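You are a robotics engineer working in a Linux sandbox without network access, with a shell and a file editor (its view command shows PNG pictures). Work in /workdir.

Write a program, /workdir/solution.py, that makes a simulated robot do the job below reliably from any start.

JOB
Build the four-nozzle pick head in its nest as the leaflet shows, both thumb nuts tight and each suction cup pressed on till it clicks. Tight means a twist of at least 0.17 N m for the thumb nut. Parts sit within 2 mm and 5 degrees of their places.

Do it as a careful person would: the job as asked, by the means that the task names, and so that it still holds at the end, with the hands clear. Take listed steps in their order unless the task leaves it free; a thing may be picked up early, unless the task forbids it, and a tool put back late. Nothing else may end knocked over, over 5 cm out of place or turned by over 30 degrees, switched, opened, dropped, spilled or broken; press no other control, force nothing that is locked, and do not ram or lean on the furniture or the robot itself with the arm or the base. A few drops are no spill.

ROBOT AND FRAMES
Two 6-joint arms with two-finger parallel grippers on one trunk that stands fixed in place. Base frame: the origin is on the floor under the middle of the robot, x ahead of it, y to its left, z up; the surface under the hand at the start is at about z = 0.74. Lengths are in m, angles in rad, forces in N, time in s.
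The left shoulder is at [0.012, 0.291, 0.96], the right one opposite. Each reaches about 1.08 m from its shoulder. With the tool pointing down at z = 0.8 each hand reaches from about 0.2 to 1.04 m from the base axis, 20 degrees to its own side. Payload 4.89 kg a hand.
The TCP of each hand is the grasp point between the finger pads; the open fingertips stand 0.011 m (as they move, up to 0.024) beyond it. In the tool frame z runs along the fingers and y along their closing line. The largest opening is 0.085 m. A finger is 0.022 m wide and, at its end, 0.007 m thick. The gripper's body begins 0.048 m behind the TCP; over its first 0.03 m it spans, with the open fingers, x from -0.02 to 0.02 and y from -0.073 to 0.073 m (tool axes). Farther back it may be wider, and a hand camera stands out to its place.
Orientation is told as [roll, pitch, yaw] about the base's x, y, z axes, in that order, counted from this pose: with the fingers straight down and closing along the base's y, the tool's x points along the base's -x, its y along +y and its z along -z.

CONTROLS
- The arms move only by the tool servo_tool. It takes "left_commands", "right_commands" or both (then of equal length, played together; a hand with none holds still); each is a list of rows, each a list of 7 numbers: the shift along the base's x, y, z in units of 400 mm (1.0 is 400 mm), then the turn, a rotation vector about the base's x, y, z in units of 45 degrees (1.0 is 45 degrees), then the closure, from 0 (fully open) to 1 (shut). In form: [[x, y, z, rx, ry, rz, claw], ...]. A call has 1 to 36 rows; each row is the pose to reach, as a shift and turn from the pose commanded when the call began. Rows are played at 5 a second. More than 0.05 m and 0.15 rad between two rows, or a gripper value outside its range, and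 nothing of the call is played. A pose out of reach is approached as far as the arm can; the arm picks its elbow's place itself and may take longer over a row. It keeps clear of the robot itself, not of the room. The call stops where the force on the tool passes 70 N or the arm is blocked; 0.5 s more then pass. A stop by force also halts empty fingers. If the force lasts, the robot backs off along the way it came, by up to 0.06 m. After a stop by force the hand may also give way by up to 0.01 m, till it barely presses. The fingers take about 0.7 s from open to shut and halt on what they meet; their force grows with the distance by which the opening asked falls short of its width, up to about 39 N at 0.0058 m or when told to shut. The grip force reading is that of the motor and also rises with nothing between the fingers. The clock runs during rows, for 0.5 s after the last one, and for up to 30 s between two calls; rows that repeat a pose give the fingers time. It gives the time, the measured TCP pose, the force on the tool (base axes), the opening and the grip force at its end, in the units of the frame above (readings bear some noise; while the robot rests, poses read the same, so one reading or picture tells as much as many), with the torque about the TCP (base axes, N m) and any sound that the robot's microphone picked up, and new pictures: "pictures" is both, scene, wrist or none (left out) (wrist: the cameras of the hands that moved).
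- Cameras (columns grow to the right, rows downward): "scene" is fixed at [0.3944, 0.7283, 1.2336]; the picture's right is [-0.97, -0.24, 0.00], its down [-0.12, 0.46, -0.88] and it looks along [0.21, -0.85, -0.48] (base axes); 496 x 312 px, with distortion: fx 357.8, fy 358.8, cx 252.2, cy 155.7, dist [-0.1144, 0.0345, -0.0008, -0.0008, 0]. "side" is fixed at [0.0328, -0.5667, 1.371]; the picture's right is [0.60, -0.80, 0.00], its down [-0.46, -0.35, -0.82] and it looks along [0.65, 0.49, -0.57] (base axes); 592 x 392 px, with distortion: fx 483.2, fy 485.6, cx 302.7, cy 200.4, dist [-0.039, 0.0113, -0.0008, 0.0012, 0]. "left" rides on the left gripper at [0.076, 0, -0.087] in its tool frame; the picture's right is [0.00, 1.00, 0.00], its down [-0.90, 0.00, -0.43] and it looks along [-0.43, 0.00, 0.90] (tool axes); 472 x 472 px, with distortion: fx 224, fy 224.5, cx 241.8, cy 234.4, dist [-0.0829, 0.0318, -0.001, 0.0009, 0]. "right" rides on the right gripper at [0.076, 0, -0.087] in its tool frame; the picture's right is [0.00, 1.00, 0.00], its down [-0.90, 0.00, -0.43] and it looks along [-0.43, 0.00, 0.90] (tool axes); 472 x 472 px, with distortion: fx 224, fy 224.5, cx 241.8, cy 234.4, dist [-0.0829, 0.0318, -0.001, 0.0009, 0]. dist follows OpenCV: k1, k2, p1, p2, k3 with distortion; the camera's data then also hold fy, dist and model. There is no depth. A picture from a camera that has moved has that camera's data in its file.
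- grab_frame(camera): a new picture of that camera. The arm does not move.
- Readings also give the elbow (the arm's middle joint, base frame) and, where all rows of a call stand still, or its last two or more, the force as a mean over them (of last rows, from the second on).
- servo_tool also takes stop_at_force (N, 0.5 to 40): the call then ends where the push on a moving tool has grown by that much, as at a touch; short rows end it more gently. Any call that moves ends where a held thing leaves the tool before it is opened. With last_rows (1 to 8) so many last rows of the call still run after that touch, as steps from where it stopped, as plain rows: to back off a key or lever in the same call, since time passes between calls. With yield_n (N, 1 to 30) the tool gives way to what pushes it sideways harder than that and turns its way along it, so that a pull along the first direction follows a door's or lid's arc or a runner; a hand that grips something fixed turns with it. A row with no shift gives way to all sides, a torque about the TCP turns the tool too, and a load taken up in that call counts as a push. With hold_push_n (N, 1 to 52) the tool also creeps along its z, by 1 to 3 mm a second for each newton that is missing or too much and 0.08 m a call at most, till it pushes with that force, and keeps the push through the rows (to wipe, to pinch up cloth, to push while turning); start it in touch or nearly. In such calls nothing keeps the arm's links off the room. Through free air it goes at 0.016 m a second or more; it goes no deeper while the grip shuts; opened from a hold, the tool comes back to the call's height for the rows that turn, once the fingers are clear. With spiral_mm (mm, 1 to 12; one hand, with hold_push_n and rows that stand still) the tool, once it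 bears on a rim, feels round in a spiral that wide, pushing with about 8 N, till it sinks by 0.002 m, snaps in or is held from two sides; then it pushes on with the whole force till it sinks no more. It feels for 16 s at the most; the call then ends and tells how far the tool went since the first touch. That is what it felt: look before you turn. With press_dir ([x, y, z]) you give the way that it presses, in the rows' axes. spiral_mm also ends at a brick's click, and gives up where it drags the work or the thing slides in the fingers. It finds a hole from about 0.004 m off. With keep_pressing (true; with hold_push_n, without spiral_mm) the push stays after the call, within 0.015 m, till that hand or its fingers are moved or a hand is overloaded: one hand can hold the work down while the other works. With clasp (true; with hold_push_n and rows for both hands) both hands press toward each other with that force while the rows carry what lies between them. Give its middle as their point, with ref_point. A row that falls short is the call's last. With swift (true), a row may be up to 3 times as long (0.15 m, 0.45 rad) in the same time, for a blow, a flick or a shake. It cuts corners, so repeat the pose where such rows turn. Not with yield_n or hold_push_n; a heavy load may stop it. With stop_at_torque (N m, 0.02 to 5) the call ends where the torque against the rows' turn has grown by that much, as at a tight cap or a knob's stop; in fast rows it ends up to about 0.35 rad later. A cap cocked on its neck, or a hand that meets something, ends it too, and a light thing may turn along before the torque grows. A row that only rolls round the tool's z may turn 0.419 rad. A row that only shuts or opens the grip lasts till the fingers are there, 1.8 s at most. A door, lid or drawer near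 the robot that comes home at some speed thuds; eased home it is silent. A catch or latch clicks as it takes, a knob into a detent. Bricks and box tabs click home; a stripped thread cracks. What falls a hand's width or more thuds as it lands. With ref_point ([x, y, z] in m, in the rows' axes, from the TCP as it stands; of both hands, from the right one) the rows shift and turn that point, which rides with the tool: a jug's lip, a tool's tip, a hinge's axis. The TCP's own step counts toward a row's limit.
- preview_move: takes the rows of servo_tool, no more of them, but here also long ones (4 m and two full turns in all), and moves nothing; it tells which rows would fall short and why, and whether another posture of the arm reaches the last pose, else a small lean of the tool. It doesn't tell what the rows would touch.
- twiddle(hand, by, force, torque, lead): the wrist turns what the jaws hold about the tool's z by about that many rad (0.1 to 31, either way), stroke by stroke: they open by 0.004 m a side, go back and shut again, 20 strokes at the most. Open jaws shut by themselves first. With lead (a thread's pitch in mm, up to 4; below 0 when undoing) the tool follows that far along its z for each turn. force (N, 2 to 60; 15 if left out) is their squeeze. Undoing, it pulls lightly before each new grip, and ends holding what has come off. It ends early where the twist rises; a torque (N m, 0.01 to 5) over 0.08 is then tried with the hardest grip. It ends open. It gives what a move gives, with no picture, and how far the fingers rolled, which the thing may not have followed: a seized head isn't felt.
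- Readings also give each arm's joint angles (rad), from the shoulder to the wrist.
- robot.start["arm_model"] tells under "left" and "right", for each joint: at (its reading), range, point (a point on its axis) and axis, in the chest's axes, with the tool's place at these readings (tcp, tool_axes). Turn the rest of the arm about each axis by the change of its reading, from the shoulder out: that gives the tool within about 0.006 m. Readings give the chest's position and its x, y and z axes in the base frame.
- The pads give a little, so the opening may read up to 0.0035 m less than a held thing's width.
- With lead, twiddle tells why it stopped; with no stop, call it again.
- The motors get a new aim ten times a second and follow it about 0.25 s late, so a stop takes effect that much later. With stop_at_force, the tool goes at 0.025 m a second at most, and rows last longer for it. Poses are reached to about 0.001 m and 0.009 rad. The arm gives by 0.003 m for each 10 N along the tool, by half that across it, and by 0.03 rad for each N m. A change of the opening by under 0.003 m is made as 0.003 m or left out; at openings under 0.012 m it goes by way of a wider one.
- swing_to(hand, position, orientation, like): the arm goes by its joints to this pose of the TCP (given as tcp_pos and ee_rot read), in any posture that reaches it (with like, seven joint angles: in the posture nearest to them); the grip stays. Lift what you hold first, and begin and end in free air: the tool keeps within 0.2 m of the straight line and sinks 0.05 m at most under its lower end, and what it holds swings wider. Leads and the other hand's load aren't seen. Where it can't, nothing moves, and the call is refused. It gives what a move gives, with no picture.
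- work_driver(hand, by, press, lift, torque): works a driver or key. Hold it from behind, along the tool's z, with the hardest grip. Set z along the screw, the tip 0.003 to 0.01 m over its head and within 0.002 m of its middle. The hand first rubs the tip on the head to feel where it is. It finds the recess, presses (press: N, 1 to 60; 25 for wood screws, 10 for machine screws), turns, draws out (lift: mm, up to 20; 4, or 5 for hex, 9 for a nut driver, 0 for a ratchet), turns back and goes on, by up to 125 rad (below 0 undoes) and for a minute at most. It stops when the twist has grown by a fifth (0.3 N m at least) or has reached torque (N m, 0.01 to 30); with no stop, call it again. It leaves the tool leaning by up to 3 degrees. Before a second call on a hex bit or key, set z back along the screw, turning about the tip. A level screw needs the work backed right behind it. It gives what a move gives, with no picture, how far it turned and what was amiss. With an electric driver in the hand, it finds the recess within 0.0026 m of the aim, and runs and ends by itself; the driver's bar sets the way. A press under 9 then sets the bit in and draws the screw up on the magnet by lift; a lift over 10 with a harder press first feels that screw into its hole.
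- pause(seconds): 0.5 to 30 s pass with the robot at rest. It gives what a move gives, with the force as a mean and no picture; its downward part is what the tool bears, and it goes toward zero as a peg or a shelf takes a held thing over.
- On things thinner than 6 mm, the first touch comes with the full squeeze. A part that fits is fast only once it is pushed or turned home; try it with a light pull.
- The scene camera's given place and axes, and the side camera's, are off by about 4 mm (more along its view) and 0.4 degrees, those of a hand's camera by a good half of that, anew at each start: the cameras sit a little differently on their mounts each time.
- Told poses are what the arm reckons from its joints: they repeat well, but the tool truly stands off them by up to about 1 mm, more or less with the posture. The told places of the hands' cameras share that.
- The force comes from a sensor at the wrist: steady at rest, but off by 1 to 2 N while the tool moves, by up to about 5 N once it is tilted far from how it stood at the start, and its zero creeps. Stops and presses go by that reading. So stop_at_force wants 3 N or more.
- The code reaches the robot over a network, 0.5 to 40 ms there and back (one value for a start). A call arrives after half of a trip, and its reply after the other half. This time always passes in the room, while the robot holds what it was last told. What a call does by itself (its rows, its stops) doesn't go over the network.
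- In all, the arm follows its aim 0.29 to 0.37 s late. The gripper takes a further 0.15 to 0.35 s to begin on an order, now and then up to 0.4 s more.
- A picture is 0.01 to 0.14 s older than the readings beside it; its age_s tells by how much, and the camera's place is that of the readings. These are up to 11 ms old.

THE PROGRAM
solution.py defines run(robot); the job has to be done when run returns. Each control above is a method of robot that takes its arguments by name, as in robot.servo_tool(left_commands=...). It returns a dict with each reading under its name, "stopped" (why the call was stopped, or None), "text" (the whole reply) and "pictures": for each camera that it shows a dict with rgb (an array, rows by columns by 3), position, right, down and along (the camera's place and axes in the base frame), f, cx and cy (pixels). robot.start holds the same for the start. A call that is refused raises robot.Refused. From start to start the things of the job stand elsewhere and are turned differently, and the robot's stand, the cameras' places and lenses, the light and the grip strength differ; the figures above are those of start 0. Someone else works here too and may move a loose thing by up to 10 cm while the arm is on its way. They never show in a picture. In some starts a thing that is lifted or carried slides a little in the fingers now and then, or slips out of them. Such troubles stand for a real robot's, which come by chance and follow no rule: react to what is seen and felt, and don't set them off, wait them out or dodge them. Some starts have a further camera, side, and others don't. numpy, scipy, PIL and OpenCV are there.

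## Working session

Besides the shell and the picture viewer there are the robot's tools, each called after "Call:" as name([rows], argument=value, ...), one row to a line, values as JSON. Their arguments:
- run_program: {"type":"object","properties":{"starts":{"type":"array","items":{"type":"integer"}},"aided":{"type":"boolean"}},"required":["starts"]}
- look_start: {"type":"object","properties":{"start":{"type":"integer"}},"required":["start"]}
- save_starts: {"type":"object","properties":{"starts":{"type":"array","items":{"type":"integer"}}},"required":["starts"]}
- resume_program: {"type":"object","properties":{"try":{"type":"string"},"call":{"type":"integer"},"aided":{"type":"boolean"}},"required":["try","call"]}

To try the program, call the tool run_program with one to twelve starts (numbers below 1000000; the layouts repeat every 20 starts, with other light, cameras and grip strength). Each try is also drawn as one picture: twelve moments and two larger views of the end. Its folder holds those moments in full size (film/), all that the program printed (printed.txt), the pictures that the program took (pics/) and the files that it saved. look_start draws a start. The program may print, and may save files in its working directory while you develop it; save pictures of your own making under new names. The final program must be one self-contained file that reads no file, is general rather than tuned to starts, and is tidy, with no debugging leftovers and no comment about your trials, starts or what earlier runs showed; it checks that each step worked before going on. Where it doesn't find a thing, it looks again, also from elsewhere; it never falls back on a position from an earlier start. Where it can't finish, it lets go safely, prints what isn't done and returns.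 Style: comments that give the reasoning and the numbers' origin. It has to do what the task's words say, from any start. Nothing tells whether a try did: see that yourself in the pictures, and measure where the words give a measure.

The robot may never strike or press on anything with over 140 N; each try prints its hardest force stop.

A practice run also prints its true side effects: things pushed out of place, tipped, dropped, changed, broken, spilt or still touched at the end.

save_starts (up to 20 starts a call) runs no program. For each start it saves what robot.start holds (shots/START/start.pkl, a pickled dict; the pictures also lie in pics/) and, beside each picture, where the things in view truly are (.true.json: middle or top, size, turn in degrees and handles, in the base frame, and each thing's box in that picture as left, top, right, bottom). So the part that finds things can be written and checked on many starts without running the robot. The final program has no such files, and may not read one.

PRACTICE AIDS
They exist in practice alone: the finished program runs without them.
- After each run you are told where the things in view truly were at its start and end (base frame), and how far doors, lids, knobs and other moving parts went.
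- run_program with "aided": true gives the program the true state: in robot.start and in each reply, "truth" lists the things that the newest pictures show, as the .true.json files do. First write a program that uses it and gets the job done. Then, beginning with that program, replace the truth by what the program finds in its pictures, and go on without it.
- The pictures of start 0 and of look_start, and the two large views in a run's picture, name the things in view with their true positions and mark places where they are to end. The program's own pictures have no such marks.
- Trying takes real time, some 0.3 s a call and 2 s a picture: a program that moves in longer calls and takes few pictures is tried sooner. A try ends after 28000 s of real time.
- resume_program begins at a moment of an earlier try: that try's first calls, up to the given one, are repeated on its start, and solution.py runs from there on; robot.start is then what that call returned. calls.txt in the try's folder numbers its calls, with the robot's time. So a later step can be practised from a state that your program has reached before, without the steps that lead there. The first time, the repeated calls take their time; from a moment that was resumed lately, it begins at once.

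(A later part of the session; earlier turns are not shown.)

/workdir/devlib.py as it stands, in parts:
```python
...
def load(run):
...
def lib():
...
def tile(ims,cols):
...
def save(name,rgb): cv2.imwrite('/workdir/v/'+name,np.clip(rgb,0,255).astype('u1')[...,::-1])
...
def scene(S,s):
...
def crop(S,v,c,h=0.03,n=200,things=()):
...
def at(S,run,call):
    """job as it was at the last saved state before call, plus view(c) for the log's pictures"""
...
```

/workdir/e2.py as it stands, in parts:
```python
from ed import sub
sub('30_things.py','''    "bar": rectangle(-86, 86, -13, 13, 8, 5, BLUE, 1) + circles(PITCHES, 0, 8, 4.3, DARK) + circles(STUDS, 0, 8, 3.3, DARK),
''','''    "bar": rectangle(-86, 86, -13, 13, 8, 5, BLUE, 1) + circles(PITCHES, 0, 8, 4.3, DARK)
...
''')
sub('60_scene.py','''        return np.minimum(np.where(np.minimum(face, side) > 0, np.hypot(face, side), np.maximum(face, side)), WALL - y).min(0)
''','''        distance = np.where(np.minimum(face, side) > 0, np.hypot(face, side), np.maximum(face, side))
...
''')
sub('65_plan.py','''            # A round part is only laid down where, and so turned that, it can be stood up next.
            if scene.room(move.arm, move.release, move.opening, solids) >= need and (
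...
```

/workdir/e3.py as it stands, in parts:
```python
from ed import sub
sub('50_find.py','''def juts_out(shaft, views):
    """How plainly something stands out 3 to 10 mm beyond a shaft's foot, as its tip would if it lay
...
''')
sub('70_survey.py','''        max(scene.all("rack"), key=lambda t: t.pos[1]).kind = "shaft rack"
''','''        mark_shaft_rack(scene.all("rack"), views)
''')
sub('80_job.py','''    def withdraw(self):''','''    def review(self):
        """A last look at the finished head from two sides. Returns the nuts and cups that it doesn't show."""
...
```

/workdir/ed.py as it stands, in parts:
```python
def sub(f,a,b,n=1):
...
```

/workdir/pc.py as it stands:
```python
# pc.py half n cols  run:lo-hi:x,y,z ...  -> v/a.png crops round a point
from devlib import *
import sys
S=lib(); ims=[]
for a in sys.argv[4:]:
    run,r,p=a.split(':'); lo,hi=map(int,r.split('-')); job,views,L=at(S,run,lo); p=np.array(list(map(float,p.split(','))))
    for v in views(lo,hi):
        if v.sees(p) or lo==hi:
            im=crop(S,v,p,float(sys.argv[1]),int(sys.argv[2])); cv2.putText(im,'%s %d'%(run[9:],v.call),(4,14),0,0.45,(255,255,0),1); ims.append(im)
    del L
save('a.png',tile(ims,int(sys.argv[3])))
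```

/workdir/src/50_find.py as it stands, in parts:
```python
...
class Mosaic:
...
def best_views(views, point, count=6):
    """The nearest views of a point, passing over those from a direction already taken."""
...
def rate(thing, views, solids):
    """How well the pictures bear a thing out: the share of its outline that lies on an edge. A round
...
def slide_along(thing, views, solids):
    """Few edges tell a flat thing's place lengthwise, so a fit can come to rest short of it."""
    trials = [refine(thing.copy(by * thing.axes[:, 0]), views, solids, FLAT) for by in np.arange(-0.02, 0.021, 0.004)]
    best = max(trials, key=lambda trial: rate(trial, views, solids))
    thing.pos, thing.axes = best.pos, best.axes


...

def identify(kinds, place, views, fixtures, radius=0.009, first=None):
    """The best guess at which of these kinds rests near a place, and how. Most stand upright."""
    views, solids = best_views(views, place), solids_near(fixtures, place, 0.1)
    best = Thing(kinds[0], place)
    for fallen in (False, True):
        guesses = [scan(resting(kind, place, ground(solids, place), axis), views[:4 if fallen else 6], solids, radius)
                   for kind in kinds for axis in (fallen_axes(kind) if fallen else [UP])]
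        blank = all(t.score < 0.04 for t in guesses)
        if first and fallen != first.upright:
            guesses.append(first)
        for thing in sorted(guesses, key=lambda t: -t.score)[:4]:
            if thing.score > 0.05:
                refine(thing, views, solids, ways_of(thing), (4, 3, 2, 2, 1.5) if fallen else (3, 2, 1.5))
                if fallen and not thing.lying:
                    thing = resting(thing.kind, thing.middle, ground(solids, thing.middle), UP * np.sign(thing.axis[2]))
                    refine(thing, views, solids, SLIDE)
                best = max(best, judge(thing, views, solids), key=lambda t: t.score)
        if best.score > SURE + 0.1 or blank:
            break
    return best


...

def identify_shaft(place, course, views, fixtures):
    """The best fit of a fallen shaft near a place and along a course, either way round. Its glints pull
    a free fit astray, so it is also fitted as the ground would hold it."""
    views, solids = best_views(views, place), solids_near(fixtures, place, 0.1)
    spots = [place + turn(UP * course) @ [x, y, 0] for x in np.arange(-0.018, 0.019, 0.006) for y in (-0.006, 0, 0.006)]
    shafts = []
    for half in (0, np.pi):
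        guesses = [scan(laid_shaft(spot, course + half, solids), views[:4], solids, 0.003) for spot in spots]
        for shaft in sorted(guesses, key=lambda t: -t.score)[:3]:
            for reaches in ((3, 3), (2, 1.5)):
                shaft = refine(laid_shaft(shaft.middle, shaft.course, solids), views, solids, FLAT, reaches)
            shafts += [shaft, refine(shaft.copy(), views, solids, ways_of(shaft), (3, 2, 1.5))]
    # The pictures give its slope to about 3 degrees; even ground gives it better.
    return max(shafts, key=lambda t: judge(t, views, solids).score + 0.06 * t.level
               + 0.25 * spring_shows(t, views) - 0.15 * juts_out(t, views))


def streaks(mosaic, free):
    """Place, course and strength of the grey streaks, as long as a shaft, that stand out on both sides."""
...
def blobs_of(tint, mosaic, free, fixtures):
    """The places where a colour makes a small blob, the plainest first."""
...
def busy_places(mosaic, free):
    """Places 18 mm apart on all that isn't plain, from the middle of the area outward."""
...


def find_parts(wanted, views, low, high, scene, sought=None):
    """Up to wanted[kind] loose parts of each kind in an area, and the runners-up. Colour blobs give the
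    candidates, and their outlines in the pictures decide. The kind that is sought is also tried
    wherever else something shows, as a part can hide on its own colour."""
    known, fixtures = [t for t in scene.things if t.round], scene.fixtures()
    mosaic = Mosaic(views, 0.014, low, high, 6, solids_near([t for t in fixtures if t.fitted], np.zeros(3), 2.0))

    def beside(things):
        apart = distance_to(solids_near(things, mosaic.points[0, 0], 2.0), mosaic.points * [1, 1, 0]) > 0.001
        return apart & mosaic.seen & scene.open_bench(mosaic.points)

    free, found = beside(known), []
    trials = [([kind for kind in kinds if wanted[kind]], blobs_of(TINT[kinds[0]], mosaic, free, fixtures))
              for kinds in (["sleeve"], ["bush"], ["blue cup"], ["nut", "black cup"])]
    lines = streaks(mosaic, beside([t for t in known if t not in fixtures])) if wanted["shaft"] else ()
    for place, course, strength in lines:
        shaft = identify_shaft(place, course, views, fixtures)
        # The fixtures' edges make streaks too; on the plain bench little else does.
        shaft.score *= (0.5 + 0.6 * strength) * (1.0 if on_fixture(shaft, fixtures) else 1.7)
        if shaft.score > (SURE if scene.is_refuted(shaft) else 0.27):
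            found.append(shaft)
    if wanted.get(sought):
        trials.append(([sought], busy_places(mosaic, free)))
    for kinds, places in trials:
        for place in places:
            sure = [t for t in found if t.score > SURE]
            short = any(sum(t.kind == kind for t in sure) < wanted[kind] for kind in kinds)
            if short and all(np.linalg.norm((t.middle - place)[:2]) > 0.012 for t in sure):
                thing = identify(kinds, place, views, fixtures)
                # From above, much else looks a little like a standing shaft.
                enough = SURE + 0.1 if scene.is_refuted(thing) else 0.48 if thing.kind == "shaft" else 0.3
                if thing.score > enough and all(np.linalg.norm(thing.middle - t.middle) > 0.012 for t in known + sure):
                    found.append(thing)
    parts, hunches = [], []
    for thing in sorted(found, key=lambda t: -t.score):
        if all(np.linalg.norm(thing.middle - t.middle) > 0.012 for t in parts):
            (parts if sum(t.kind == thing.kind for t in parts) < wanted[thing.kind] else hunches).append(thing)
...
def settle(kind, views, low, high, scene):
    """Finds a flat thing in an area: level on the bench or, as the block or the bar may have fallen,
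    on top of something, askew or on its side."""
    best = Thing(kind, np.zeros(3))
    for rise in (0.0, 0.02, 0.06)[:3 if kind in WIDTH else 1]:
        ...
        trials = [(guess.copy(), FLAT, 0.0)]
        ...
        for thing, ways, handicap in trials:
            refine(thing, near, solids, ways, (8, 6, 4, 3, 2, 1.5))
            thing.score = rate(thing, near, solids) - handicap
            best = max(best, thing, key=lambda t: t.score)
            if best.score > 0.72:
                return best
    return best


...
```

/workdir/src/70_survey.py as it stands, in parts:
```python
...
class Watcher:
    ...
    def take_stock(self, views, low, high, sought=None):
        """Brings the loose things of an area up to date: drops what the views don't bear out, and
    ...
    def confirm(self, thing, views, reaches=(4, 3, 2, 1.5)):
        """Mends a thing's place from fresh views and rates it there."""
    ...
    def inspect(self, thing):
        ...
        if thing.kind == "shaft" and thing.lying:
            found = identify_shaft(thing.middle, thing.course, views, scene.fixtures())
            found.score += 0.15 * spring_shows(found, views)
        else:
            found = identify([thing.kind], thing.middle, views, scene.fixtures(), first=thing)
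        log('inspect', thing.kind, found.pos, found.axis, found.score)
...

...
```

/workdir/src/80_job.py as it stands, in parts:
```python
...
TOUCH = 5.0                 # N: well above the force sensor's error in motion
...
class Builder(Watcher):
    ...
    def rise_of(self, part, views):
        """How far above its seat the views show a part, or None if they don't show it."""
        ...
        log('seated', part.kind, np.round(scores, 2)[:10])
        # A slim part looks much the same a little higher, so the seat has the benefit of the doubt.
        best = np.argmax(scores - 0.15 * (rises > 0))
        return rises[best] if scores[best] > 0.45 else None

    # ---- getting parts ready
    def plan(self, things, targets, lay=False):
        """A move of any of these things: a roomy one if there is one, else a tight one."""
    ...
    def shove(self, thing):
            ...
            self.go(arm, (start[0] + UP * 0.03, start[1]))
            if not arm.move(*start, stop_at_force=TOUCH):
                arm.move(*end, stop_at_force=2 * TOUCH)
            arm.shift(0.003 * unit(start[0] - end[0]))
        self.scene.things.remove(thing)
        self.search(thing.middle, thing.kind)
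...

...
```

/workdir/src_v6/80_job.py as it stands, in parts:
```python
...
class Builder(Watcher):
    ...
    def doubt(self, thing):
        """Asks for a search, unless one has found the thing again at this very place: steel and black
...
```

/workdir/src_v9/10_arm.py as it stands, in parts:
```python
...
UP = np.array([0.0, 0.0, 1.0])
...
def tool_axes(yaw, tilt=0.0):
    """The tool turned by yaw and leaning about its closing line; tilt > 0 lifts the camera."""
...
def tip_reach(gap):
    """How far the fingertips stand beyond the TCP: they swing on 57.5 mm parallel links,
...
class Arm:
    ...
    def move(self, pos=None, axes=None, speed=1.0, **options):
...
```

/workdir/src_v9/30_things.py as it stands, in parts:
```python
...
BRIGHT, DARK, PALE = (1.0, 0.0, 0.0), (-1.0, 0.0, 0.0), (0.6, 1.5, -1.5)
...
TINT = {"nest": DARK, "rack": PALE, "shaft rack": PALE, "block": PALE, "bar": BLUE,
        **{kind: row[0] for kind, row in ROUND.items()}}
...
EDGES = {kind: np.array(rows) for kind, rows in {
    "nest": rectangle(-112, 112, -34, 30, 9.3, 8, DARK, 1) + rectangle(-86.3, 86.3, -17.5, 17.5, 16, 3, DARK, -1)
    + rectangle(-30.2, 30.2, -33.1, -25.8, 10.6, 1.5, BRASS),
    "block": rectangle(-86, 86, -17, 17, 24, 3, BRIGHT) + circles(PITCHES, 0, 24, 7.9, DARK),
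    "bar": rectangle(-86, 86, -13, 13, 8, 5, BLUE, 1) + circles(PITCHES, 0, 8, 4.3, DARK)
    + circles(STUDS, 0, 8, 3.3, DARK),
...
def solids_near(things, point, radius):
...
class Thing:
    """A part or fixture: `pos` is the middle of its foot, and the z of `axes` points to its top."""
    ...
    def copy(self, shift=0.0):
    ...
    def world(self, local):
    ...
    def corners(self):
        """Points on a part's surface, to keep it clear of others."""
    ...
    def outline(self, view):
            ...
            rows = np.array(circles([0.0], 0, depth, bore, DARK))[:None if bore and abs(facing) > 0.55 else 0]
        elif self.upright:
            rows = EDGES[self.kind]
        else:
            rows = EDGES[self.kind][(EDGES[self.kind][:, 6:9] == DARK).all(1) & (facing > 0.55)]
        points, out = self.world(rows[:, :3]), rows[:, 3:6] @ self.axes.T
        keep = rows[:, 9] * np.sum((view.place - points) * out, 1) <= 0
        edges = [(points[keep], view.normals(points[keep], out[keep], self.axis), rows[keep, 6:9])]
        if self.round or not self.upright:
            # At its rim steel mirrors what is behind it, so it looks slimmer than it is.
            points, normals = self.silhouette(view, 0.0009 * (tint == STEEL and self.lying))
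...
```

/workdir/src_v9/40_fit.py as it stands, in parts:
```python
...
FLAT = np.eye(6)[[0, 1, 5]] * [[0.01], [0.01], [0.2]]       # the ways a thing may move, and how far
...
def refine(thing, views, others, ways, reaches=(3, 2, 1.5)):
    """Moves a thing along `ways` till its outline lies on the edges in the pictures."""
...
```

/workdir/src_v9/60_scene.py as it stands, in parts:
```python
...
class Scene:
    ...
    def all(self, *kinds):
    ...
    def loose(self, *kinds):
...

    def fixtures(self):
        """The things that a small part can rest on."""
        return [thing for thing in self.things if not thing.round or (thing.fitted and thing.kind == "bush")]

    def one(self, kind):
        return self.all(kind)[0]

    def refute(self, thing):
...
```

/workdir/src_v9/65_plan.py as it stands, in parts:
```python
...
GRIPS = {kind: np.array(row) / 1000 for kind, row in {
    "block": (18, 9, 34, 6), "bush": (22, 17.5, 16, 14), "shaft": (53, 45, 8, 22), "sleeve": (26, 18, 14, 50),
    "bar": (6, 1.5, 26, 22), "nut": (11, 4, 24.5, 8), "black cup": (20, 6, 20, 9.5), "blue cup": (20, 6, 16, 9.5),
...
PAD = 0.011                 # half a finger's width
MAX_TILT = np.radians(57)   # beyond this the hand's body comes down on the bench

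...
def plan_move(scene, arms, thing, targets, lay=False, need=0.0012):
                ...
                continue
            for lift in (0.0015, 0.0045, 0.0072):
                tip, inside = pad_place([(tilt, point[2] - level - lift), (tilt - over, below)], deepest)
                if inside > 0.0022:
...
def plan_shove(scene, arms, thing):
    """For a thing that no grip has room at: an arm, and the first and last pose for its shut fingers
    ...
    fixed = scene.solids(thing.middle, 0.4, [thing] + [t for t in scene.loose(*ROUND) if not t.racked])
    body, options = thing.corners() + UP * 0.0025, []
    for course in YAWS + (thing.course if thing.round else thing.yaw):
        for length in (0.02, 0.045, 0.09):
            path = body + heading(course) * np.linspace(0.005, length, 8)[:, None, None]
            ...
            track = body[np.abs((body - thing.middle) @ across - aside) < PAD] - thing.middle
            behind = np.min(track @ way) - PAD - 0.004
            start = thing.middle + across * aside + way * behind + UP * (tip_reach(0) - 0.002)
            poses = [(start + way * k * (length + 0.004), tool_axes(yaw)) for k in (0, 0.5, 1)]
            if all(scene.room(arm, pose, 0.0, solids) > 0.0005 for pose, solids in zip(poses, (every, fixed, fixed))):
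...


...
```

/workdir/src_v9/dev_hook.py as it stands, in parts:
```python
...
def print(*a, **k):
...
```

View /workdir/v/a.png

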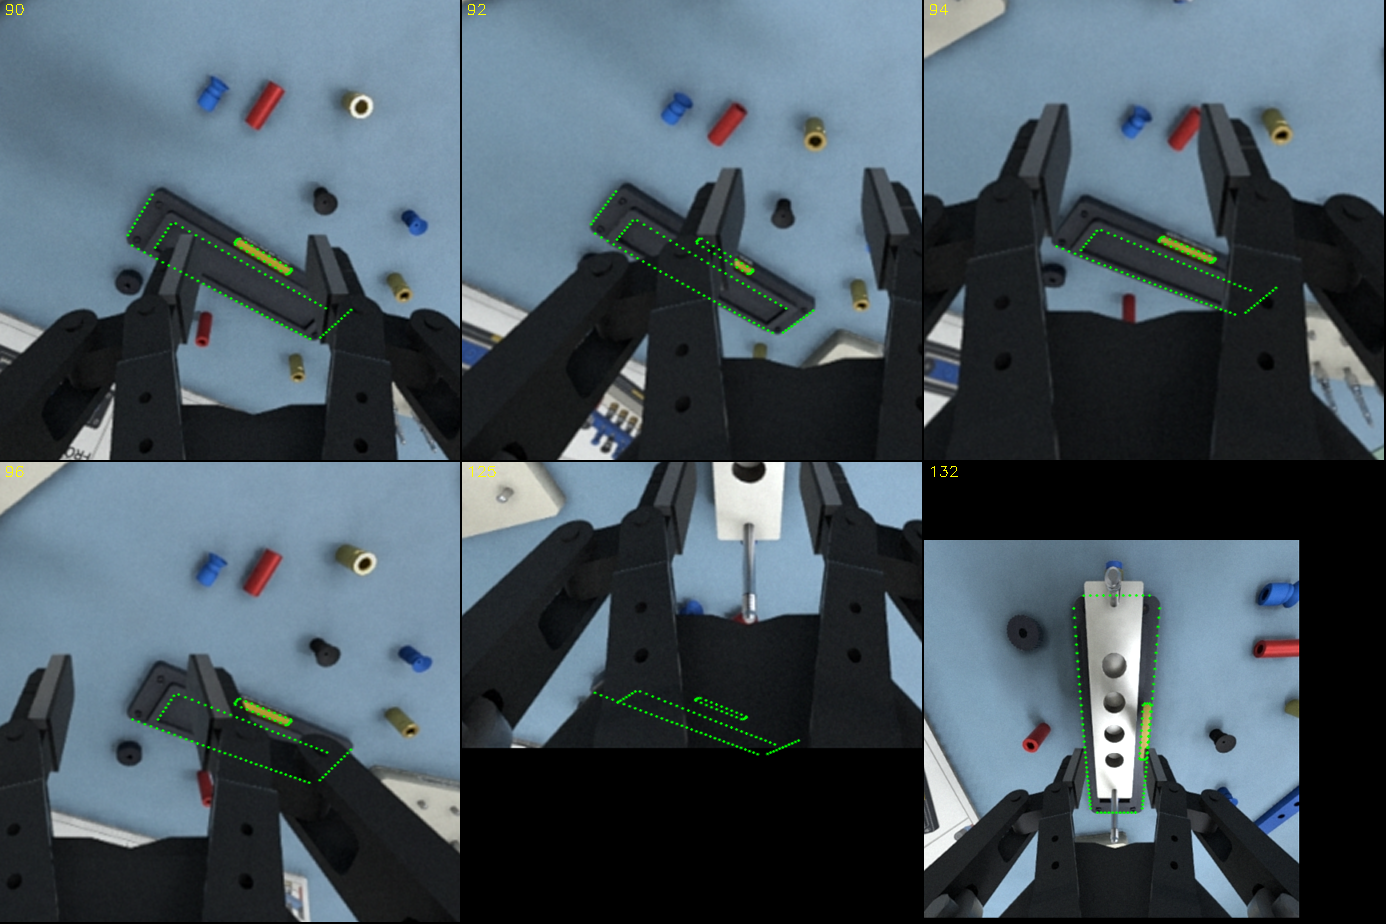

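```bash
cd /workdir && for k in block bar; do echo $k; grep -h "seated $k" runs/0[123]*/dev.txt | sed 's/.*\[//' | awk '{print $1}' | tr -d ']' | sort -n | tr '\n' ' '; echo; done; grep "seated b[la]" runs/0[23]*/dev.txt | awk '{x=$5; gsub(/\[/,"",x); if (x+0>0.4 && x+0<0.8) print}' | cut -c1-150; echo; grep -h "hover b[la][or]" runs/0[23]*/dev.txt | awk '{print $NF}' | sort -n | tr '\n' ' '; echo; grep -B3 -A12 "shaft is not where" runs/031_start4013/dev.txt | cut -c1-170
```

```text
block
0.13 0.15 0.22 0.3 0.33 0.53 0.57 0.69 0.71 0.9 0.9 0.91 0.91 0.91 0.92 0.92 0.92 0.92 0.92 0.92 0.92 0.92 0.93 0.93 0.93 0.93 0.93 0.94 0.94 0.94 0.94 0.94 0.94 0.94 0.94 0.94 0.94 0.95 0.95 0.95 0.95 0.95 0.95 0.95 0.95 0.95 0.95 0.95 0.95 0.95 0.95 0.95 0.95 0.95 0.95 0.95 0.95 0.96 0.96 0.96 0.96 0.96 0.96 0.96 0.96 0.96 0.96 0.96 0.97 0.97 0.97 0.97 0.97 0.97 0.97 0.97 0.97 0.97 0.98 
bar
0.15 0.25 0.28 0.29 0.43 0.53 0.54 0.55 0.56 0.58 0.6 0.6 0.6 0.61 0.62 0.62 0.63 0.63 0.64 0.64 0.65 0.65 0.65 0.66 0.67 0.68 0.68 0.68 0.68 0.68 0.68 0.68 0.69 0.7 0.7 0.7 0.7 0.7 0.71 0.72 0.72 0.75 0.75 0.75 0.76 
runs/020_start107/dev.txt:#180 16s seated bar [0.72 0.57 0.46 0.45 0.41 0.31 0.22 0.17 0.14 0.19]
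runs/020_start1102/dev.txt:#214 18s seated bar [0.63 0.52 0.44 0.43 0.42 0.35 0.23 0.17 0.15 0.15]
runs/020_start1107/dev.txt:#197 17s seated bar [0.56 0.43 0.35 0.34 0.34 0.3 0.17 0.11 0.06 0.09]
runs/020_start1115/dev.txt:#291 66s seated bar [0.61 0.52 0.35 0.31 0.31 0.28 0.19 0.14 0.09 0.09]
runs/020_start2001/dev.txt:#418 55s seated bar [0.69 0.63 0.53 0.46 0.47 0.35 0.25 0.19 0.14 0.11]
runs/020_start2008/dev.txt:#252 40s seated bar [0.68 0.61 0.45 0.4 0.3 0.28 0.23 0.18 0.12 0.08]
runs/020_start2010/dev.txt:#348 60s seated bar [0.64 0.6 0.45 0.38 0.31 0.3 0.27 0.16 0.1 0.12]
runs/020_start2013/dev.txt:#193 17s seated bar [0.68 0.52 0.42 0.4 0.4 0.39 0.31 0.2 0.12 0.11]
runs/020_start2016/dev.txt:#185 18s seated bar [0.72 0.55 0.41 0.33 0.32 0.32 0.22 0.14 0.09 0.1]
runs/023_start1104/dev.txt:#302 31s seated bar [0.68 0.65 0.45 0.41 0.39 0.33 0.25 0.17 0.13 0.15]
runs/023_start1109/dev.txt:#283 33s seated bar [0.66 0.49 0.38 0.37 0.37 0.33 0.21 0.14 0.1 0.13]
runs/023_start2010/dev.txt:#240 40s seated bar [0.7 0.61 0.44 0.37 0.3 0.3 0.25 0.14 0.12 0.11]
runs/023_start2013/dev.txt:#315 87s seated bar [0.71 0.67 0.5 0.44 0.38 0.37 0.27 0.16 0.1 0.09]
runs/024_start1126/dev.txt:#368 46s seated bar [0.6 0.54 0.4 0.39 0.41 0.4 0.22 0.16 0.15 0.19]
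runs/024_start2016/dev.txt:#320 162s seated bar [0.68 0.62 0.49 0.42 0.33 0.3 0.24 0.16 0.09 0.08]
runs/024_start2023/dev.txt:#319 32s seated bar [0.63 0.51 0.41 0.39 0.39 0.3 0.2 0.13 0.11 0.11]
runs/027_start1143/dev.txt:#370 52s seated bar [0.7 0.57 0.46 0.42 0.39 0.31 0.2 0.13 0.09 0.09]
runs/027_start1148/dev.txt:#259 74s seated bar [0.75 0.6 0.47 0.42 0.35 0.36 0.29 0.21 0.14 0.11]
runs/027_start2023/dev.txt:#344 110s seated bar [0.62 0.57 0.4 0.34 0.33 0.31 0.22 0.13 0.1 0.09]
runs/027_start2040/dev.txt:#472 244s seated bar [0.76 0.59 0.45 0.39 0.32 0.25 0.18 0.13 0.11 0.1]
runs/027_start2051/dev.txt:#327 64s seated bar [0.68 0.54 0.47 0.49 0.45 0.33 0.2 0.12 0.13 0.15]
runs/027_start2055/dev.txt:#320 135s seated bar [0.65 0.52 0.46 0.45 0.4 0.37 0.21 0.19 0.17 0.23]
runs/027_start2059/dev.txt:#258 56s seated bar [0.7 0.63 0.44 0.36 0.32 0.23 0.14 0.09 0.06 0.06]
runs/031_start1205/dev.txt:#320 56s seated bar [0.43 0.39 0.32 0.29 0.25 0.26 0.22 0.15 0.12 0.1]
runs/031_start1205/dev.txt:#327 57s seated bar [0.55 0.5 0.06 0.06 0.22 0.21 0.18 0.06 0.03 0.05]
runs/031_start1214/dev.txt:#132 58s seated block [0.57 0.55 0.46 0.36]
runs/031_start4009/dev.txt:#188 34s seated bar [0.7 0.56 0.44 0.43 0.41 0.32 0.21 0.14 0.11 0.13]
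runs/031_start4013/dev.txt:#283 58s seated bar [0.68 0.48 0.4 0.38 0.32 0.33 0.24 0.15 0.12 0.12]
runs/031_start4015/dev.txt:#198 40s seated bar [0.68 0.53 0.44 0.44 0.42 0.32 0.2 0.21 0.23 0.21]
runs/031_start4016/dev.txt:#181 38s seated bar [0.64 0.54 0.4 0.33 0.27 0.28 0.19 0.14 0.1 0.09]

0.696 0.754 0.894 0.899 0.912 0.912 0.914 0.915 0.915 0.917 0.921 0.923 0.923 0.926 0.926 0.927 0.928 0.929 0.93 0.931 0.932 0.936 0.937 0.937 0.94 0.94 0.94 0.943 0.944 0.944 0.946 0.946 0.947 0.948 0.948 0.948 0.949 0.949 0.95 0.951 0.951 0.952 0.953 0.953 0.954 0.954 0.954 0.956 0.956 0.956 0.956 0.957 0.957 0.957 0.957 0.957 0.958 0.958 0.958 0.959 0.959 0.959 0.96 0.96 0.96 0.961 0.961 0.962 0.962 0.962 0.963 0.963 0.963 0.963 0.964 0.964 0.966 0.966 0.966 0.967 0.967 0.968 0.968 0.969 0.969 0.969 0.97 0.97 0.97 0.97 0.971 0.971 0.972 0.972 0.973 0.974 0.974 0.975 0.975 0.976 0.977 0.978 
#192 51s seated bush [0.79 0.55 0.35 0.32 0.28 0.26 0.43 0.39]
#192 51s ==== STEP 5 shaft 192
#195 52s hover shaft left [0 0 0] 0.273
#195 52s PRINT the shaft is not where it was; trying again
#206 53s hover shaft left [0 0 0] 0.52
#208 53s grip shaft [0.195 -0.124 -0.186] 8.1
#210 53s tap [-0.239 0.114 -0.1] [0.1 -0.4 0.6] stopped in row 1 (left hand): touch
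#213 53s follow [-0.125 0.623 0]
#215 53s seated shaft [0.59 0.51 0.49 0.45 0.37 0.41 0.36 0.32 0.33 0.25]
#215 53s ==== STEP 6 shaft 215
#218 54s hover shaft left [0 0 0] 0.421
#220 54s grip shaft [0.567 0.502 0.514] 8.1
#222 54s tap [0.298 -0.624 -0.1] [-0.7 0.2 1.2] stopped in row 1 (left hand): touch
#225 54s follow [0.575 -0.947 0]
#227 54s seated shaft [0.73 0.65 0.53 0.48 0.39 0.35 0.26 0.17 0.18 0.13]
#227 54s ==== STEP 7 shaft 227
```

```bash
cd /workdir && grep "seated block" runs/0[123]*/dev.txt | awk '{x=$5; gsub(/\[/,"",x); if (x+0<0.8) print}' | cut -c1-150; grep -A16 "STEP 11 bar" runs/031_start1205/dev.txt | cut -c1-170; python3 pc.py 0.11 400 3 031_start1205:318-328:0.705,-0.06,0.81
```

```text
runs/014_start1011/dev.txt:#82 26s seated block [0.71 0.6 0.28 0.2]
runs/014_start30/dev.txt:#70 27s seated block [0.15 0.05 0.12 0.09]
runs/016_start1107/dev.txt:#110 28s seated block [0.53 0.71 0.74 0.54]
runs/016_start1107/dev.txt:#115 28s seated block [0.3 0.56 0.68 0.44]
runs/016_start1107/dev.txt:#163 32s seated block [0.69 0.53 0.4 0.36]
runs/024_start3007/dev.txt:#63 19s seated block [0.13 0.12 0.19 0.13]
runs/031_start1202/dev.txt:#66 29s seated block [0.33 0.22 0.2 0.17]
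runs/031_start1207/dev.txt:#65 28s seated block [0.22 0.14 0.18 0.07]
runs/031_start1214/dev.txt:#132 58s seated block [0.57 0.55 0.46 0.36]
#263 47s ==== STEP 11 bar 263
#266 48s hover bar right [0.301 0.241 0] 0.969
#268 48s grip bar [-0.064 -0.173 -0.445] 25.9
#271 48s SABOTAGE bar 9 12 [0.667 -0.109 0.866]
#272 48s PRINT sabotage; trying again
#280 48s seated bar [0.25 0.28 0.26 0.19 0.24 0.14 0.2 0.08 0.03 0.06]
#291 51s hover bar right [-0.242 0.42 0] 0.927
#293 51s grip bar [0.375 -0.165 0.142] 25.9
#294 52s PRINT the right hand was stopped: stopped in row 5 (right hand): the held thing left the tool; the commanded pose is now the measured one; trying again
#302 52s seated bar [0.28 0.29 0.28 0.2 0.27 0.14 0.21 0.09 0.02 0.06]
#313 56s hover bar right [-0.122 0.463 0] 0.943
#315 56s grip bar [-0.61 0.394 0.235] 25.9
#317 56s tap [0.636 0.138 0.4] [0 0.3 0.1] stopped in row 1 (right hand): touch
#320 56s seated bar [0.43 0.39 0.32 0.29 0.25 0.26 0.22 0.15 0.12 0.1]
#320 56s PRINT the bar is not plain to see in its place; trying again
#327 57s seated bar [0.55 0.5 0.06 0.06 0.22 0.21 0.18 0.06 0.03 0.05]
#327 57s ==== STEP 12 nut 327
```

View /workdir/v/a.png

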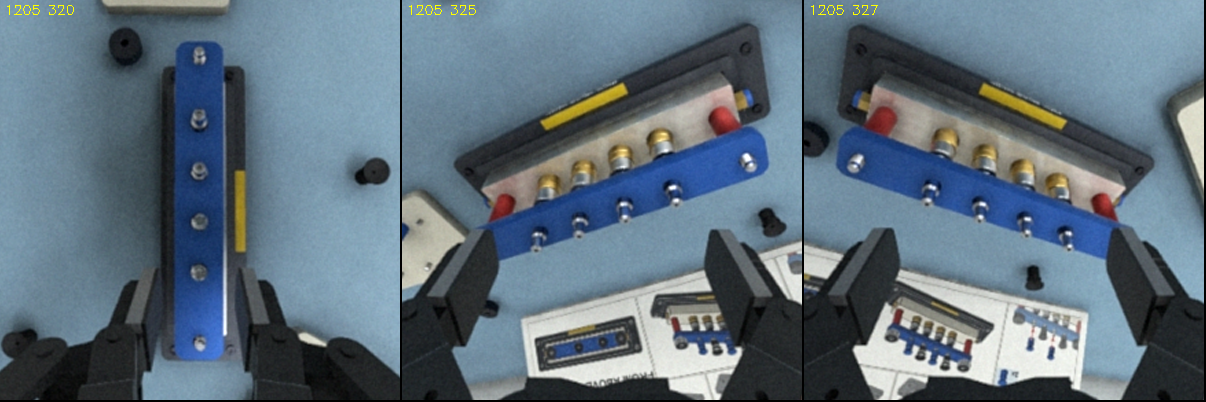

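```bash
cd /workdir && cat > e4.py <<'E'
from ed import sub
# the fitted bar's holes are filled
sub('30_things.py','''        elif self.upright:
            rows = EDGES[self.kind]
        else:
            rows = EDGES[self.kind][(EDGES[self.kind][:, 6:9] == DARK).all(1) & (facing > 0.55)]
''','''        else:
            rows = EDGES[self.kind]
            holes = (rows[:, 6:9] == DARK).all(1)
            if not self.upright:
                rows = rows[holes & (facing > 0.55)]
            elif self.fitted and self.kind == "bar":        # studs and shafts fill them
                rows = rows[~holes]
''')
sub('80_job.py','''        # A slim part looks much the same a little higher, so the seat has the benefit of the doubt.
        best = np.argmax(scores - 0.15 * (rises > 0))
        return rises[best] if scores[best] > 0.45 else None''','''        # A slim part looks much the same a little higher, so the seat has the benefit of the doubt.
        # A long one that is off lengthwise still matches along its sides, so more is asked of it.
        best = np.argmax(scores - 0.15 * (rises > 0))
        return rises[best] if scores[best] > (0.45 if part.round else 0.7) else None''')
sub('50_find.py','''    """Few edges tell a flat thing's place lengthwise, so a fit can come to rest short of it."""
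    trials = [refine(thing.copy(by * thing.axes[:, 0]), views, solids, FLAT) for by in np.arange(-0.02, 0.021, 0.004)]
    best = max(trials, key=lambda trial: rate(trial, views, solids))
    thing.pos, thing.axes = best.pos, best.axes
''','''    """Few edges tell a flat thing's place lengthwise, so a fit can come to rest short of it, or one
    hole off."""
    trials = [refine(thing.copy(by * thing.axes[:, 0]), views, solids, FLAT) for by in np.arange(-7, 8) * 0.004]
    best = max(trials, key=lambda trial: rate(trial, views, solids))
    thing.pos, thing.axes = best.pos, best.axes
''')
sub('50_find.py','''            refine(thing, near, solids, ways, (8, 6, 4, 3, 2, 1.5))
            thing.score''','''            refine(thing, near, solids, ways, (8, 6, 4, 3, 2, 1.5))
            if rate(thing, near, solids) > 0.35:
                slide_along(thing, near, solids)
            thing.score''')
E
python3 e4.py; cat > t65.py <<'E'
from devlib import *
import time
S=lib()
job,views,L=at(S,'031_start1214',98); vs=views(99,121)
job.scene.things.remove(job.scene.one('block'))
t=time.time(); b=S.settle('block',vs,job.area[0]-.06,job.area[1]+.06,job.scene); print(b.middle,np.degrees(b.yaw),b.axis,b.score,time.time()-t)
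print(L[127][2]['right_tcp_pos'],L[127][2]['right_ee_rot'])
save('a.png',tile([crop(S,v,b.middle,0.13,400,[b]) for v in S.best_views(vs,b.middle,6)],3))
# seat checks
for run,c,kind in (('031_start1205',320,'bar'),('031_start4013',283,'bar'),('031_start4016',181,'bar'),('027_start2023',344,'bar'),('024_start1126',368,'bar')):
    job,views,L=at(S,run,c); job.scene.things=[t for t in job.scene.things if t.kind!='bar']; nest=job.scene.one('nest')
    g=S.Thing('bar',job.scene.one('block').pos+[0,0,.058],nest.axes,fitted=True); S.log=lambda *a:print(*a)
    print(run,job.rise_of(g,views(c,c)))
for run,lo,hi in (('031_start1205',321,327),('031_start1205',273,280),('031_start1205',295,302)):
    job,views,L=at(S,run,lo); job.scene.things=[t for t in job.scene.things if t.kind!='bar']; nest=job.scene.one('nest')
    g=S.Thing('bar',job.scene.one('block').pos+[0,0,.058],nest.axes,fitted=True); S.log=lambda *a:print(*a)
    print(run,job.rise_of(g,views(lo,hi)))
E
python3 t65.py; grep -l "settle(" t*.py
```

```text
[ 0.3644 -0.2165  0.752 ] -137.14640216732099 [0. 0. 1.] 0.9113137466894713 3.746748924255371
[0.3833, -0.1988, 0.772] [0.004, -0.004, 0.747]
seated bar [0.66 0.66 0.59 0.52 0.45 0.39 0.3  0.2  0.15 0.1 ]
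031_start1205 None
seated bar [0.78 0.67 0.61 0.51 0.35 0.29 0.2  0.16 0.13 0.1 ]
031_start4013 0.0
seated bar [0.79 0.74 0.58 0.47 0.36 0.28 0.19 0.16 0.13 0.12]
031_start4016 0.0
seated bar [0.78 0.75 0.61 0.5  0.38 0.29 0.2  0.12 0.1  0.07]
027_start2023 0.0
seated bar [0.74 0.7  0.63 0.6  0.51 0.42 0.28 0.19 0.12 0.06]
024_start1126 0.0
seated bar [0.71 0.45 0.03 0.   0.   0.   0.   0.   0.   0.  ]
031_start1205 0.0
seated bar [0. 0. 0. 0. 0. 0. 0. 0. 0. 0.]
031_start1205 None
seated bar [0. 0. 0. 0. 0. 0. 0. 0. 0. 0.]
031_start1205 None
t65.py
```

View /workdir/v/a.png

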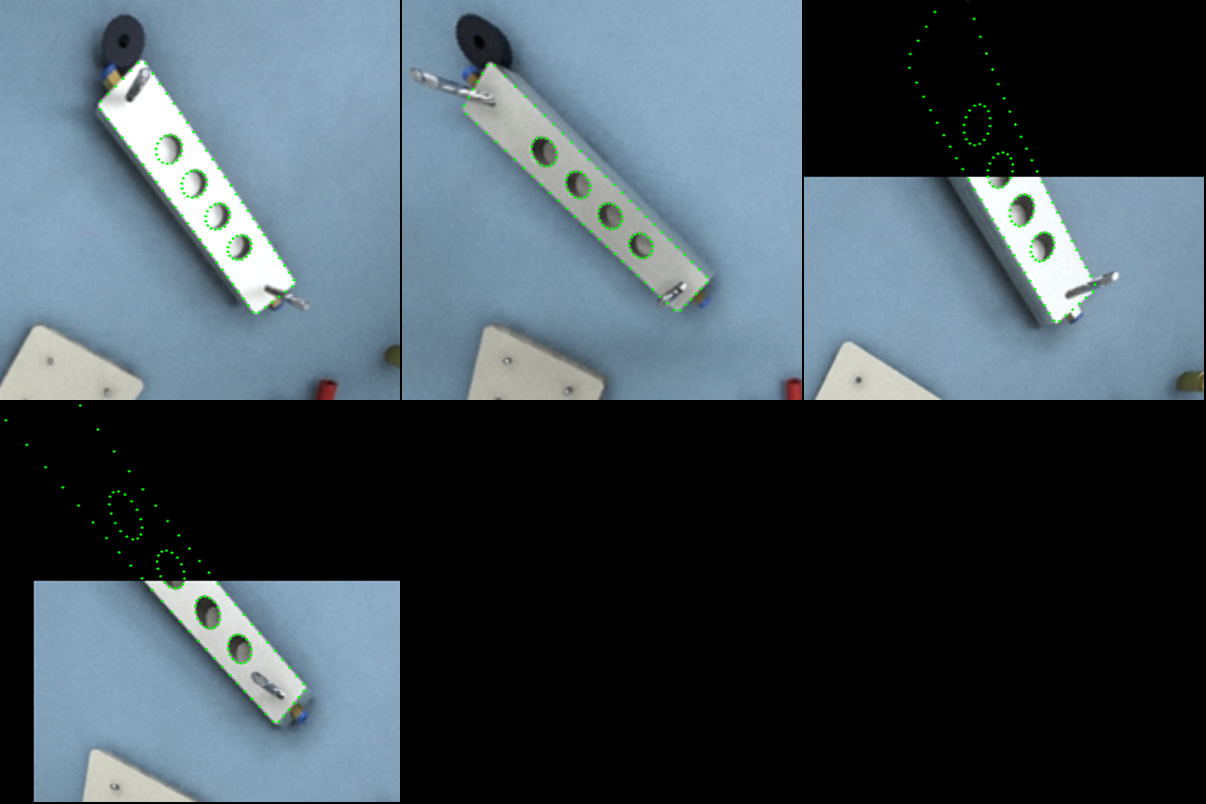

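```bash
cd /workdir && cat > e5.py <<'E'
from ed import sub
sub('80_job.py','''        # A long one that is off lengthwise still matches along its sides, so more is asked of it.
        best = np.argmax(scores - 0.15 * (rises > 0))
        return rises[best] if scores[best] > (0.45 if part.round else 0.7) else None''','''        # A block that is off lengthwise still matches along its sides, so more is asked of it.
        best = np.argmax(scores - 0.15 * (rises > 0))
        return rises[best] if scores[best] > (0.7 if part.kind == "block" else 0.45) else None''')
# shallow grips of the block
sub('65_plan.py','"block": (18, 9, 34, 6)','"block": (22, 9, 34, 6)')
sub('65_plan.py','''            for lift in (0.0015, 0.0045, 0.0072):
''','''            for lift in LIFTS[:3 if thing.round else None]:
''')
sub('65_plan.py','''MAX_TILT =''','''LIFTS = (0.0015, 0.0045, 0.0072, 0.0115, 0.0175)    # the fingertips may have to stay over a rim, a rack or the nest
MAX_TILT =''')
sub('65_plan.py','''            behind = np.min(track @ way) - PAD - 0.004
''','''            behind = np.min(track @ way) - PAD - (0.011 if thing.kind == "block" else 0.004)    # past its fittings
''')
sub('65_plan.py','''            poses = [(start + way * k * (length + 0.004), tool_axes(yaw)) for k in (0, 0.5, 1)]''',
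'''            poses = [(start + way * k * (length + slack), tool_axes(yaw)) for k in (0, 0.5, 1)]''')
sub('65_plan.py','''            behind = np.min(track @ way) - PAD - (0.011 if thing.kind == "block" else 0.004)    # past its fittings
''','''            behind = np.min(track @ way) - PAD - slack
''')
sub('65_plan.py','''    body, options = thing.corners() + UP * 0.0025, []
''','''    body, options = thing.corners() + UP * 0.0025, []
    slack = 0.011 if thing.kind == "block" else 0.004       # the block's air fittings jut out by 7 mm
''')
sub('80_job.py','''            if not arm.move(*start, stop_at_force=TOUCH):
                arm.move(*end, stop_at_force=2 * TOUCH)
''','''            if not arm.move(*start, stop_at_force=TOUCH):
                arm.move(*end, stop_at_force=2 * TOUCH)
            self.scene.snags.append((arm, *start))          # if the thing stays there, another push is tried
''')
E
python3 e5.py; cat > t66.py <<'E'
from devlib import *
import time
S=lib()
job,views,L=at(S,'031_start1202',60); vs=views(60,73); sc=job.scene
b=sc.one('block'); sc.things.remove(b); b=S.settle('block',vs,np.array([.55,-.15]),np.array([.85,.2]),sc); sc.things.append(b); print(b.middle,np.degrees(b.yaw),b.score)
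nest=sc.one('nest'); goal=S.Thing('block',nest.world(S.UP*.01),nest.axes,fitted=True)
def show(tag):
    m=job.plan([b],[goal])
    if m: print(tag,m.arm.side,'tip',(m.grip[0][2]-S.tip_reach(m.width)-.74)*1000,'tilt',np.degrees(np.arcsin(-m.grip[1][2,0])).round(),m.opening,m.load.pos*1000)
    else:
        p=S.plan_shove(sc,job.arms,b); print(tag,'shove',p and (p[1][0],p[2][0]))
show('as is')
for dx in (-.009,-.006,-.003,.003,.006,.01,.02,.04):
    b.pos[0]+=dx; show('%+.3f'%dx); b.pos[0]-=dx
r=sc.one('shaft rack')
for sgn in (-1,1):
  for d in (.001,.005,.01):
    b.axes=r.axes; b.pos=r.world([0,sgn*(.05+.017+d),0]); show('rack %d %.3f'%(sgn,d))
E
python3 t66.py
```

```text
[0.7126 0.0359 0.752 ] -88.91649435657273 0.903689481774959
as is left tip 17.500000000000625 tilt -0.0 0.044000000000000004 [ 0.      0.     40.5787]
-0.009 left tip 17.500000000000625 tilt -0.0 0.044000000000000004 [ 0.      0.     40.5787]
-0.006 left tip 17.500000000000625 tilt -0.0 0.044000000000000004 [ 0.      0.     40.5787]
-0.003 left tip 17.500000000000625 tilt -0.0 0.044000000000000004 [ 0.      0.     40.5787]
+0.003 left tip 17.500000000000625 tilt -0.0 0.044000000000000004 [ 0.      0.     40.5787]
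+0.006 left tip 9.000000000000007 tilt -0.0 0.04 [ 0.      0.     32.0787]
+0.010 left tip 9.000000000000007 tilt -0.0 0.044000000000000004 [ 0.      0.     32.0787]
+0.020 left tip 9.000000000000007 tilt -0.0 0.044000000000000004 [ 0.      0.     32.0787]
+0.040 left tip 9.000000000000007 tilt -0.0 0.044000000000000004 [ 0.      0.     32.0787]
rack -1 0.001 shove (array([0.5472, 0.3722, 0.7739]), array([0.55  , 0.2712, 0.7739]))
rack -1 0.005 shove (array([0.5492, 0.1561, 0.7739]), array([0.5484, 0.1871, 0.7739]))
rack -1 0.010 shove (array([0.5668, 0.1573, 0.7739]), array([0.5507, 0.211 , 0.7739]))
rack 1 0.001 shove (array([0.6831, 0.376 , 0.7739]), array([0.684 , 0.345 , 0.7739]))
rack 1 0.005 shove (array([0.6871, 0.3761, 0.7739]), array([0.688 , 0.3451, 0.7739]))
rack 1 0.010 shove (array([0.6982, 0.1603, 0.7739]), array([0.6973, 0.1913, 0.7739]))
```

```bash
cd /workdir && cat > e6.py <<'E'
from ed import sub
sub('65_plan.py','''LIFTS = (0.0015, 0.0045, 0.0072, 0.0115, 0.0175)    # the fingertips may have to stay over a rim, a rack or the nest
''','''# How high over a part's foot the fingertips may have to stay: over the bench, a peg or the pocket's
# rim; beside the block also over a rack or the whole nest.
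LIFTS = (0.0015, 0.0045, 0.0072, 0.0115, 0.0175, 0.0195)
''')
sub('60_scene.py','''    def fixtures(self):
        """The things that a small part can rest on."""
        return [thing for thing in self.things if not thing.round or (thing.fitted and thing.kind == "bush")]
''','''    def fixtures(self):
        return [thing for thing in self.things if not thing.round or (thing.fitted and thing.kind == "bush")]

    def supports(self, part=None):
        """The things that a small part can come to rest on; of the loose ones only a nut is wide enough."""
        return self.fixtures() + [nut for nut in self.loose("nut") if not nut.lying and nut is not part]
''')
sub('70_survey.py','''            found = identify_shaft(thing.middle, thing.course, views, scene.fixtures())''','''            found = identify_shaft(thing.middle, thing.course, views, scene.supports())''')
sub('70_survey.py','''views, scene.fixtures(), first=thing)''','''views, scene.supports(thing), first=thing)''')
sub('50_find.py','''def identify(kinds, place, views, fixtures, radius=0.009, first=None):
    """The best guess at which of these kinds rests near a place, and how. Most stand upright."""
    views, solids = best_views(views, place), solids_near(fixtures, place, 0.1)''','''def identify(kinds, place, views, supports, radius=0.009, first=None):
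    """The best guess at which of these kinds rests near a place, and how. Most stand upright."""
    views, solids = best_views(views, place), solids_near(supports, place, 0.1)''')
sub('50_find.py','''def identify_shaft(place, course, views, fixtures):''','''def identify_shaft(place, course, views, supports):''')
sub('50_find.py','''    views, solids = best_views(views, place), solids_near(fixtures, place, 0.1)
    spots''','''    views, solids = best_views(views, place), solids_near(supports, place, 0.1)
    spots''')
sub('50_find.py','''    known, fixtures = [t for t in scene.things if t.round], scene.fixtures()
''','''    known, fixtures, supports = [t for t in scene.things if t.round], scene.fixtures(), scene.supports()
''')
sub('50_find.py','''    free, found = beside(known), []
    trials = [([kind for kind in kinds if wanted[kind]], blobs_of(TINT[kinds[0]], mosaic, free, fixtures))
              for kinds in (["sleeve"], ["bush"], ["blue cup"], ["nut", "black cup"])]
    lines = streaks(mosaic, beside([t for t in known if t not in fixtures])) if wanted["shaft"] else ()
    for place, course, strength in lines:
        shaft = identify_shaft(place, course, views, fixtures)''','''    trials, found = [], []
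    for kinds in (["sleeve"], ["bush"], ["blue cup"], ["nut", "black cup"]):
        free = beside([t for t in known if t.kind != "nut" or "nut" in kinds])
        trials.append(([kind for kind in kinds if wanted[kind]], blobs_of(TINT[kinds[0]], mosaic, free, fixtures)))
    lines = streaks(mosaic, beside([t for t in known if t not in supports])) if wanted["shaft"] else ()
    for place, course, strength in lines:
        shaft = identify_shaft(place, course, views, supports)''')
sub('50_find.py','''busy_places(mosaic, free)))''','''busy_places(mosaic, beside(known))))''')
sub('50_find.py','''                thing = identify(kinds, place, views, fixtures)''','''                thing = identify(kinds, place, views, supports)''')
E
python3 e6.py; python3 t66.py | tail -6; cat > t67.py <<'E'
from devlib import *
import time
S=lib()
job,views,L=at(S,'031_start1207',90); vs=views(93,101); sc=job.scene
b=min(sc.loose('bush'),key=lambda t:np.linalg.norm(t.middle[:2]-[.49,-.023])); sc.things.remove(b)
c=np.array([.53,.01]); t=time.time(); job.take_stock(vs,c-.15,c+.15,'bush')
print(time.time()-t,[(t.middle,t.axis,t.score) for t in sc.loose('bush','nut')])
b=sc.loose('bush')[-1]
g=S.Thing('bush',sc.one('nest').world([.039,0,.02]),sc.one('nest').axes,fitted=True)
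m=job.plan([b],[g]); print(m and m.grip[0])
for lo,hi in((137,140),(179,183),(184,187)):
    f=S.identify(['bush'],b.middle,views(lo,hi),sc.supports(b),first=b.copy()); print(f.middle,f.axis,f.score)
E
python3 t67.py
```

```text
rack -1 0.001 left tip 19.50000000000063 tilt -0.0 0.044000000000000004 [-12.      -0.      42.5787]
rack -1 0.005 left tip 19.50000000000063 tilt -0.0 0.044000000000000004 [-12.      -0.      42.5787]
rack -1 0.010 left tip 19.50000000000063 tilt -0.0 0.044000000000000004 [-12.      -0.      42.5787]
rack 1 0.001 shove (array([0.6831, 0.376 , 0.7739]), array([0.684 , 0.345 , 0.7739]))
rack 1 0.005 shove (array([0.6871, 0.3761, 0.7739]), array([0.688 , 0.3451, 0.7739]))
rack 1 0.010 shove (array([0.6982, 0.1603, 0.7739]), array([0.6973, 0.1913, 0.7739]))
46.69753861427307 [(array([0.5823, 0.3991, 0.753 ]), array([0., 0., 1.]), np.float64(0.8348492481228175)), (array([0.4277, 0.0456, 0.747 ]), array([0., 0., 1.]), np.float64(0.7621471784666469)), (array([0.6693, 0.3641, 0.753 ]), array([0., 0., 1.]), np.float64(0.8293841282788493)), (array([0.4739, 0.1666, 0.761 ]), array([0., 0., 1.]), np.float64(0.8015193023899324)), (array([0.5274, 0.0156, 0.7496]), array([0.9987, 0.0062, 0.0514]), np.float64(0.5726184869619406)), (array([0.5705, 0.0242, 0.7565]), array([ 0.0636,  0.9812, -0.182 ]), np.float64(0.40809717721253025))]
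None
[0.5775 0.0207 0.763 ] [0. 0. 1.] 0.10937142184744493
[0.5774 0.0176 0.763 ] [0. 0. 1.] 0.12493356614738557
[0.5783 0.0233 0.7555] [-0.0155  0.999   0.0428] 0.18700527950814289
```

```bash
cd /workdir && cat > t68.py <<'E'
from devlib import *
S=lib()
job,views,L=at(S,'031_start1207',90); vs=views(93,101); sc=job.scene
print([v.call for v in vs])
for n in sc.loose('nut'):
    print(n.middle,n.axis,n.score); m=n.copy(); print(job.confirm(m,S.best_views(vs,n.middle)),m.middle)
n=min(sc.loose('nut'),key=lambda t:np.linalg.norm(t.middle[:2]-[.534,.016]))
save('a.png',tile([crop(S,v,n.middle,0.035,300,[n]) for v in vs],4))
E
python3 t68.py
```

```text
[95, 97, 99, 101]
[0.5317 0.0155 0.747 ] [0. 0. 1.] 0.8671523482118003
0.433069615500316 [0.5317 0.0156 0.747 ]
[0.4278 0.0456 0.747 ] [0. 0. 1.] 0.83144084570238
0.7621471784666469 [0.4277 0.0456 0.747 ]
```

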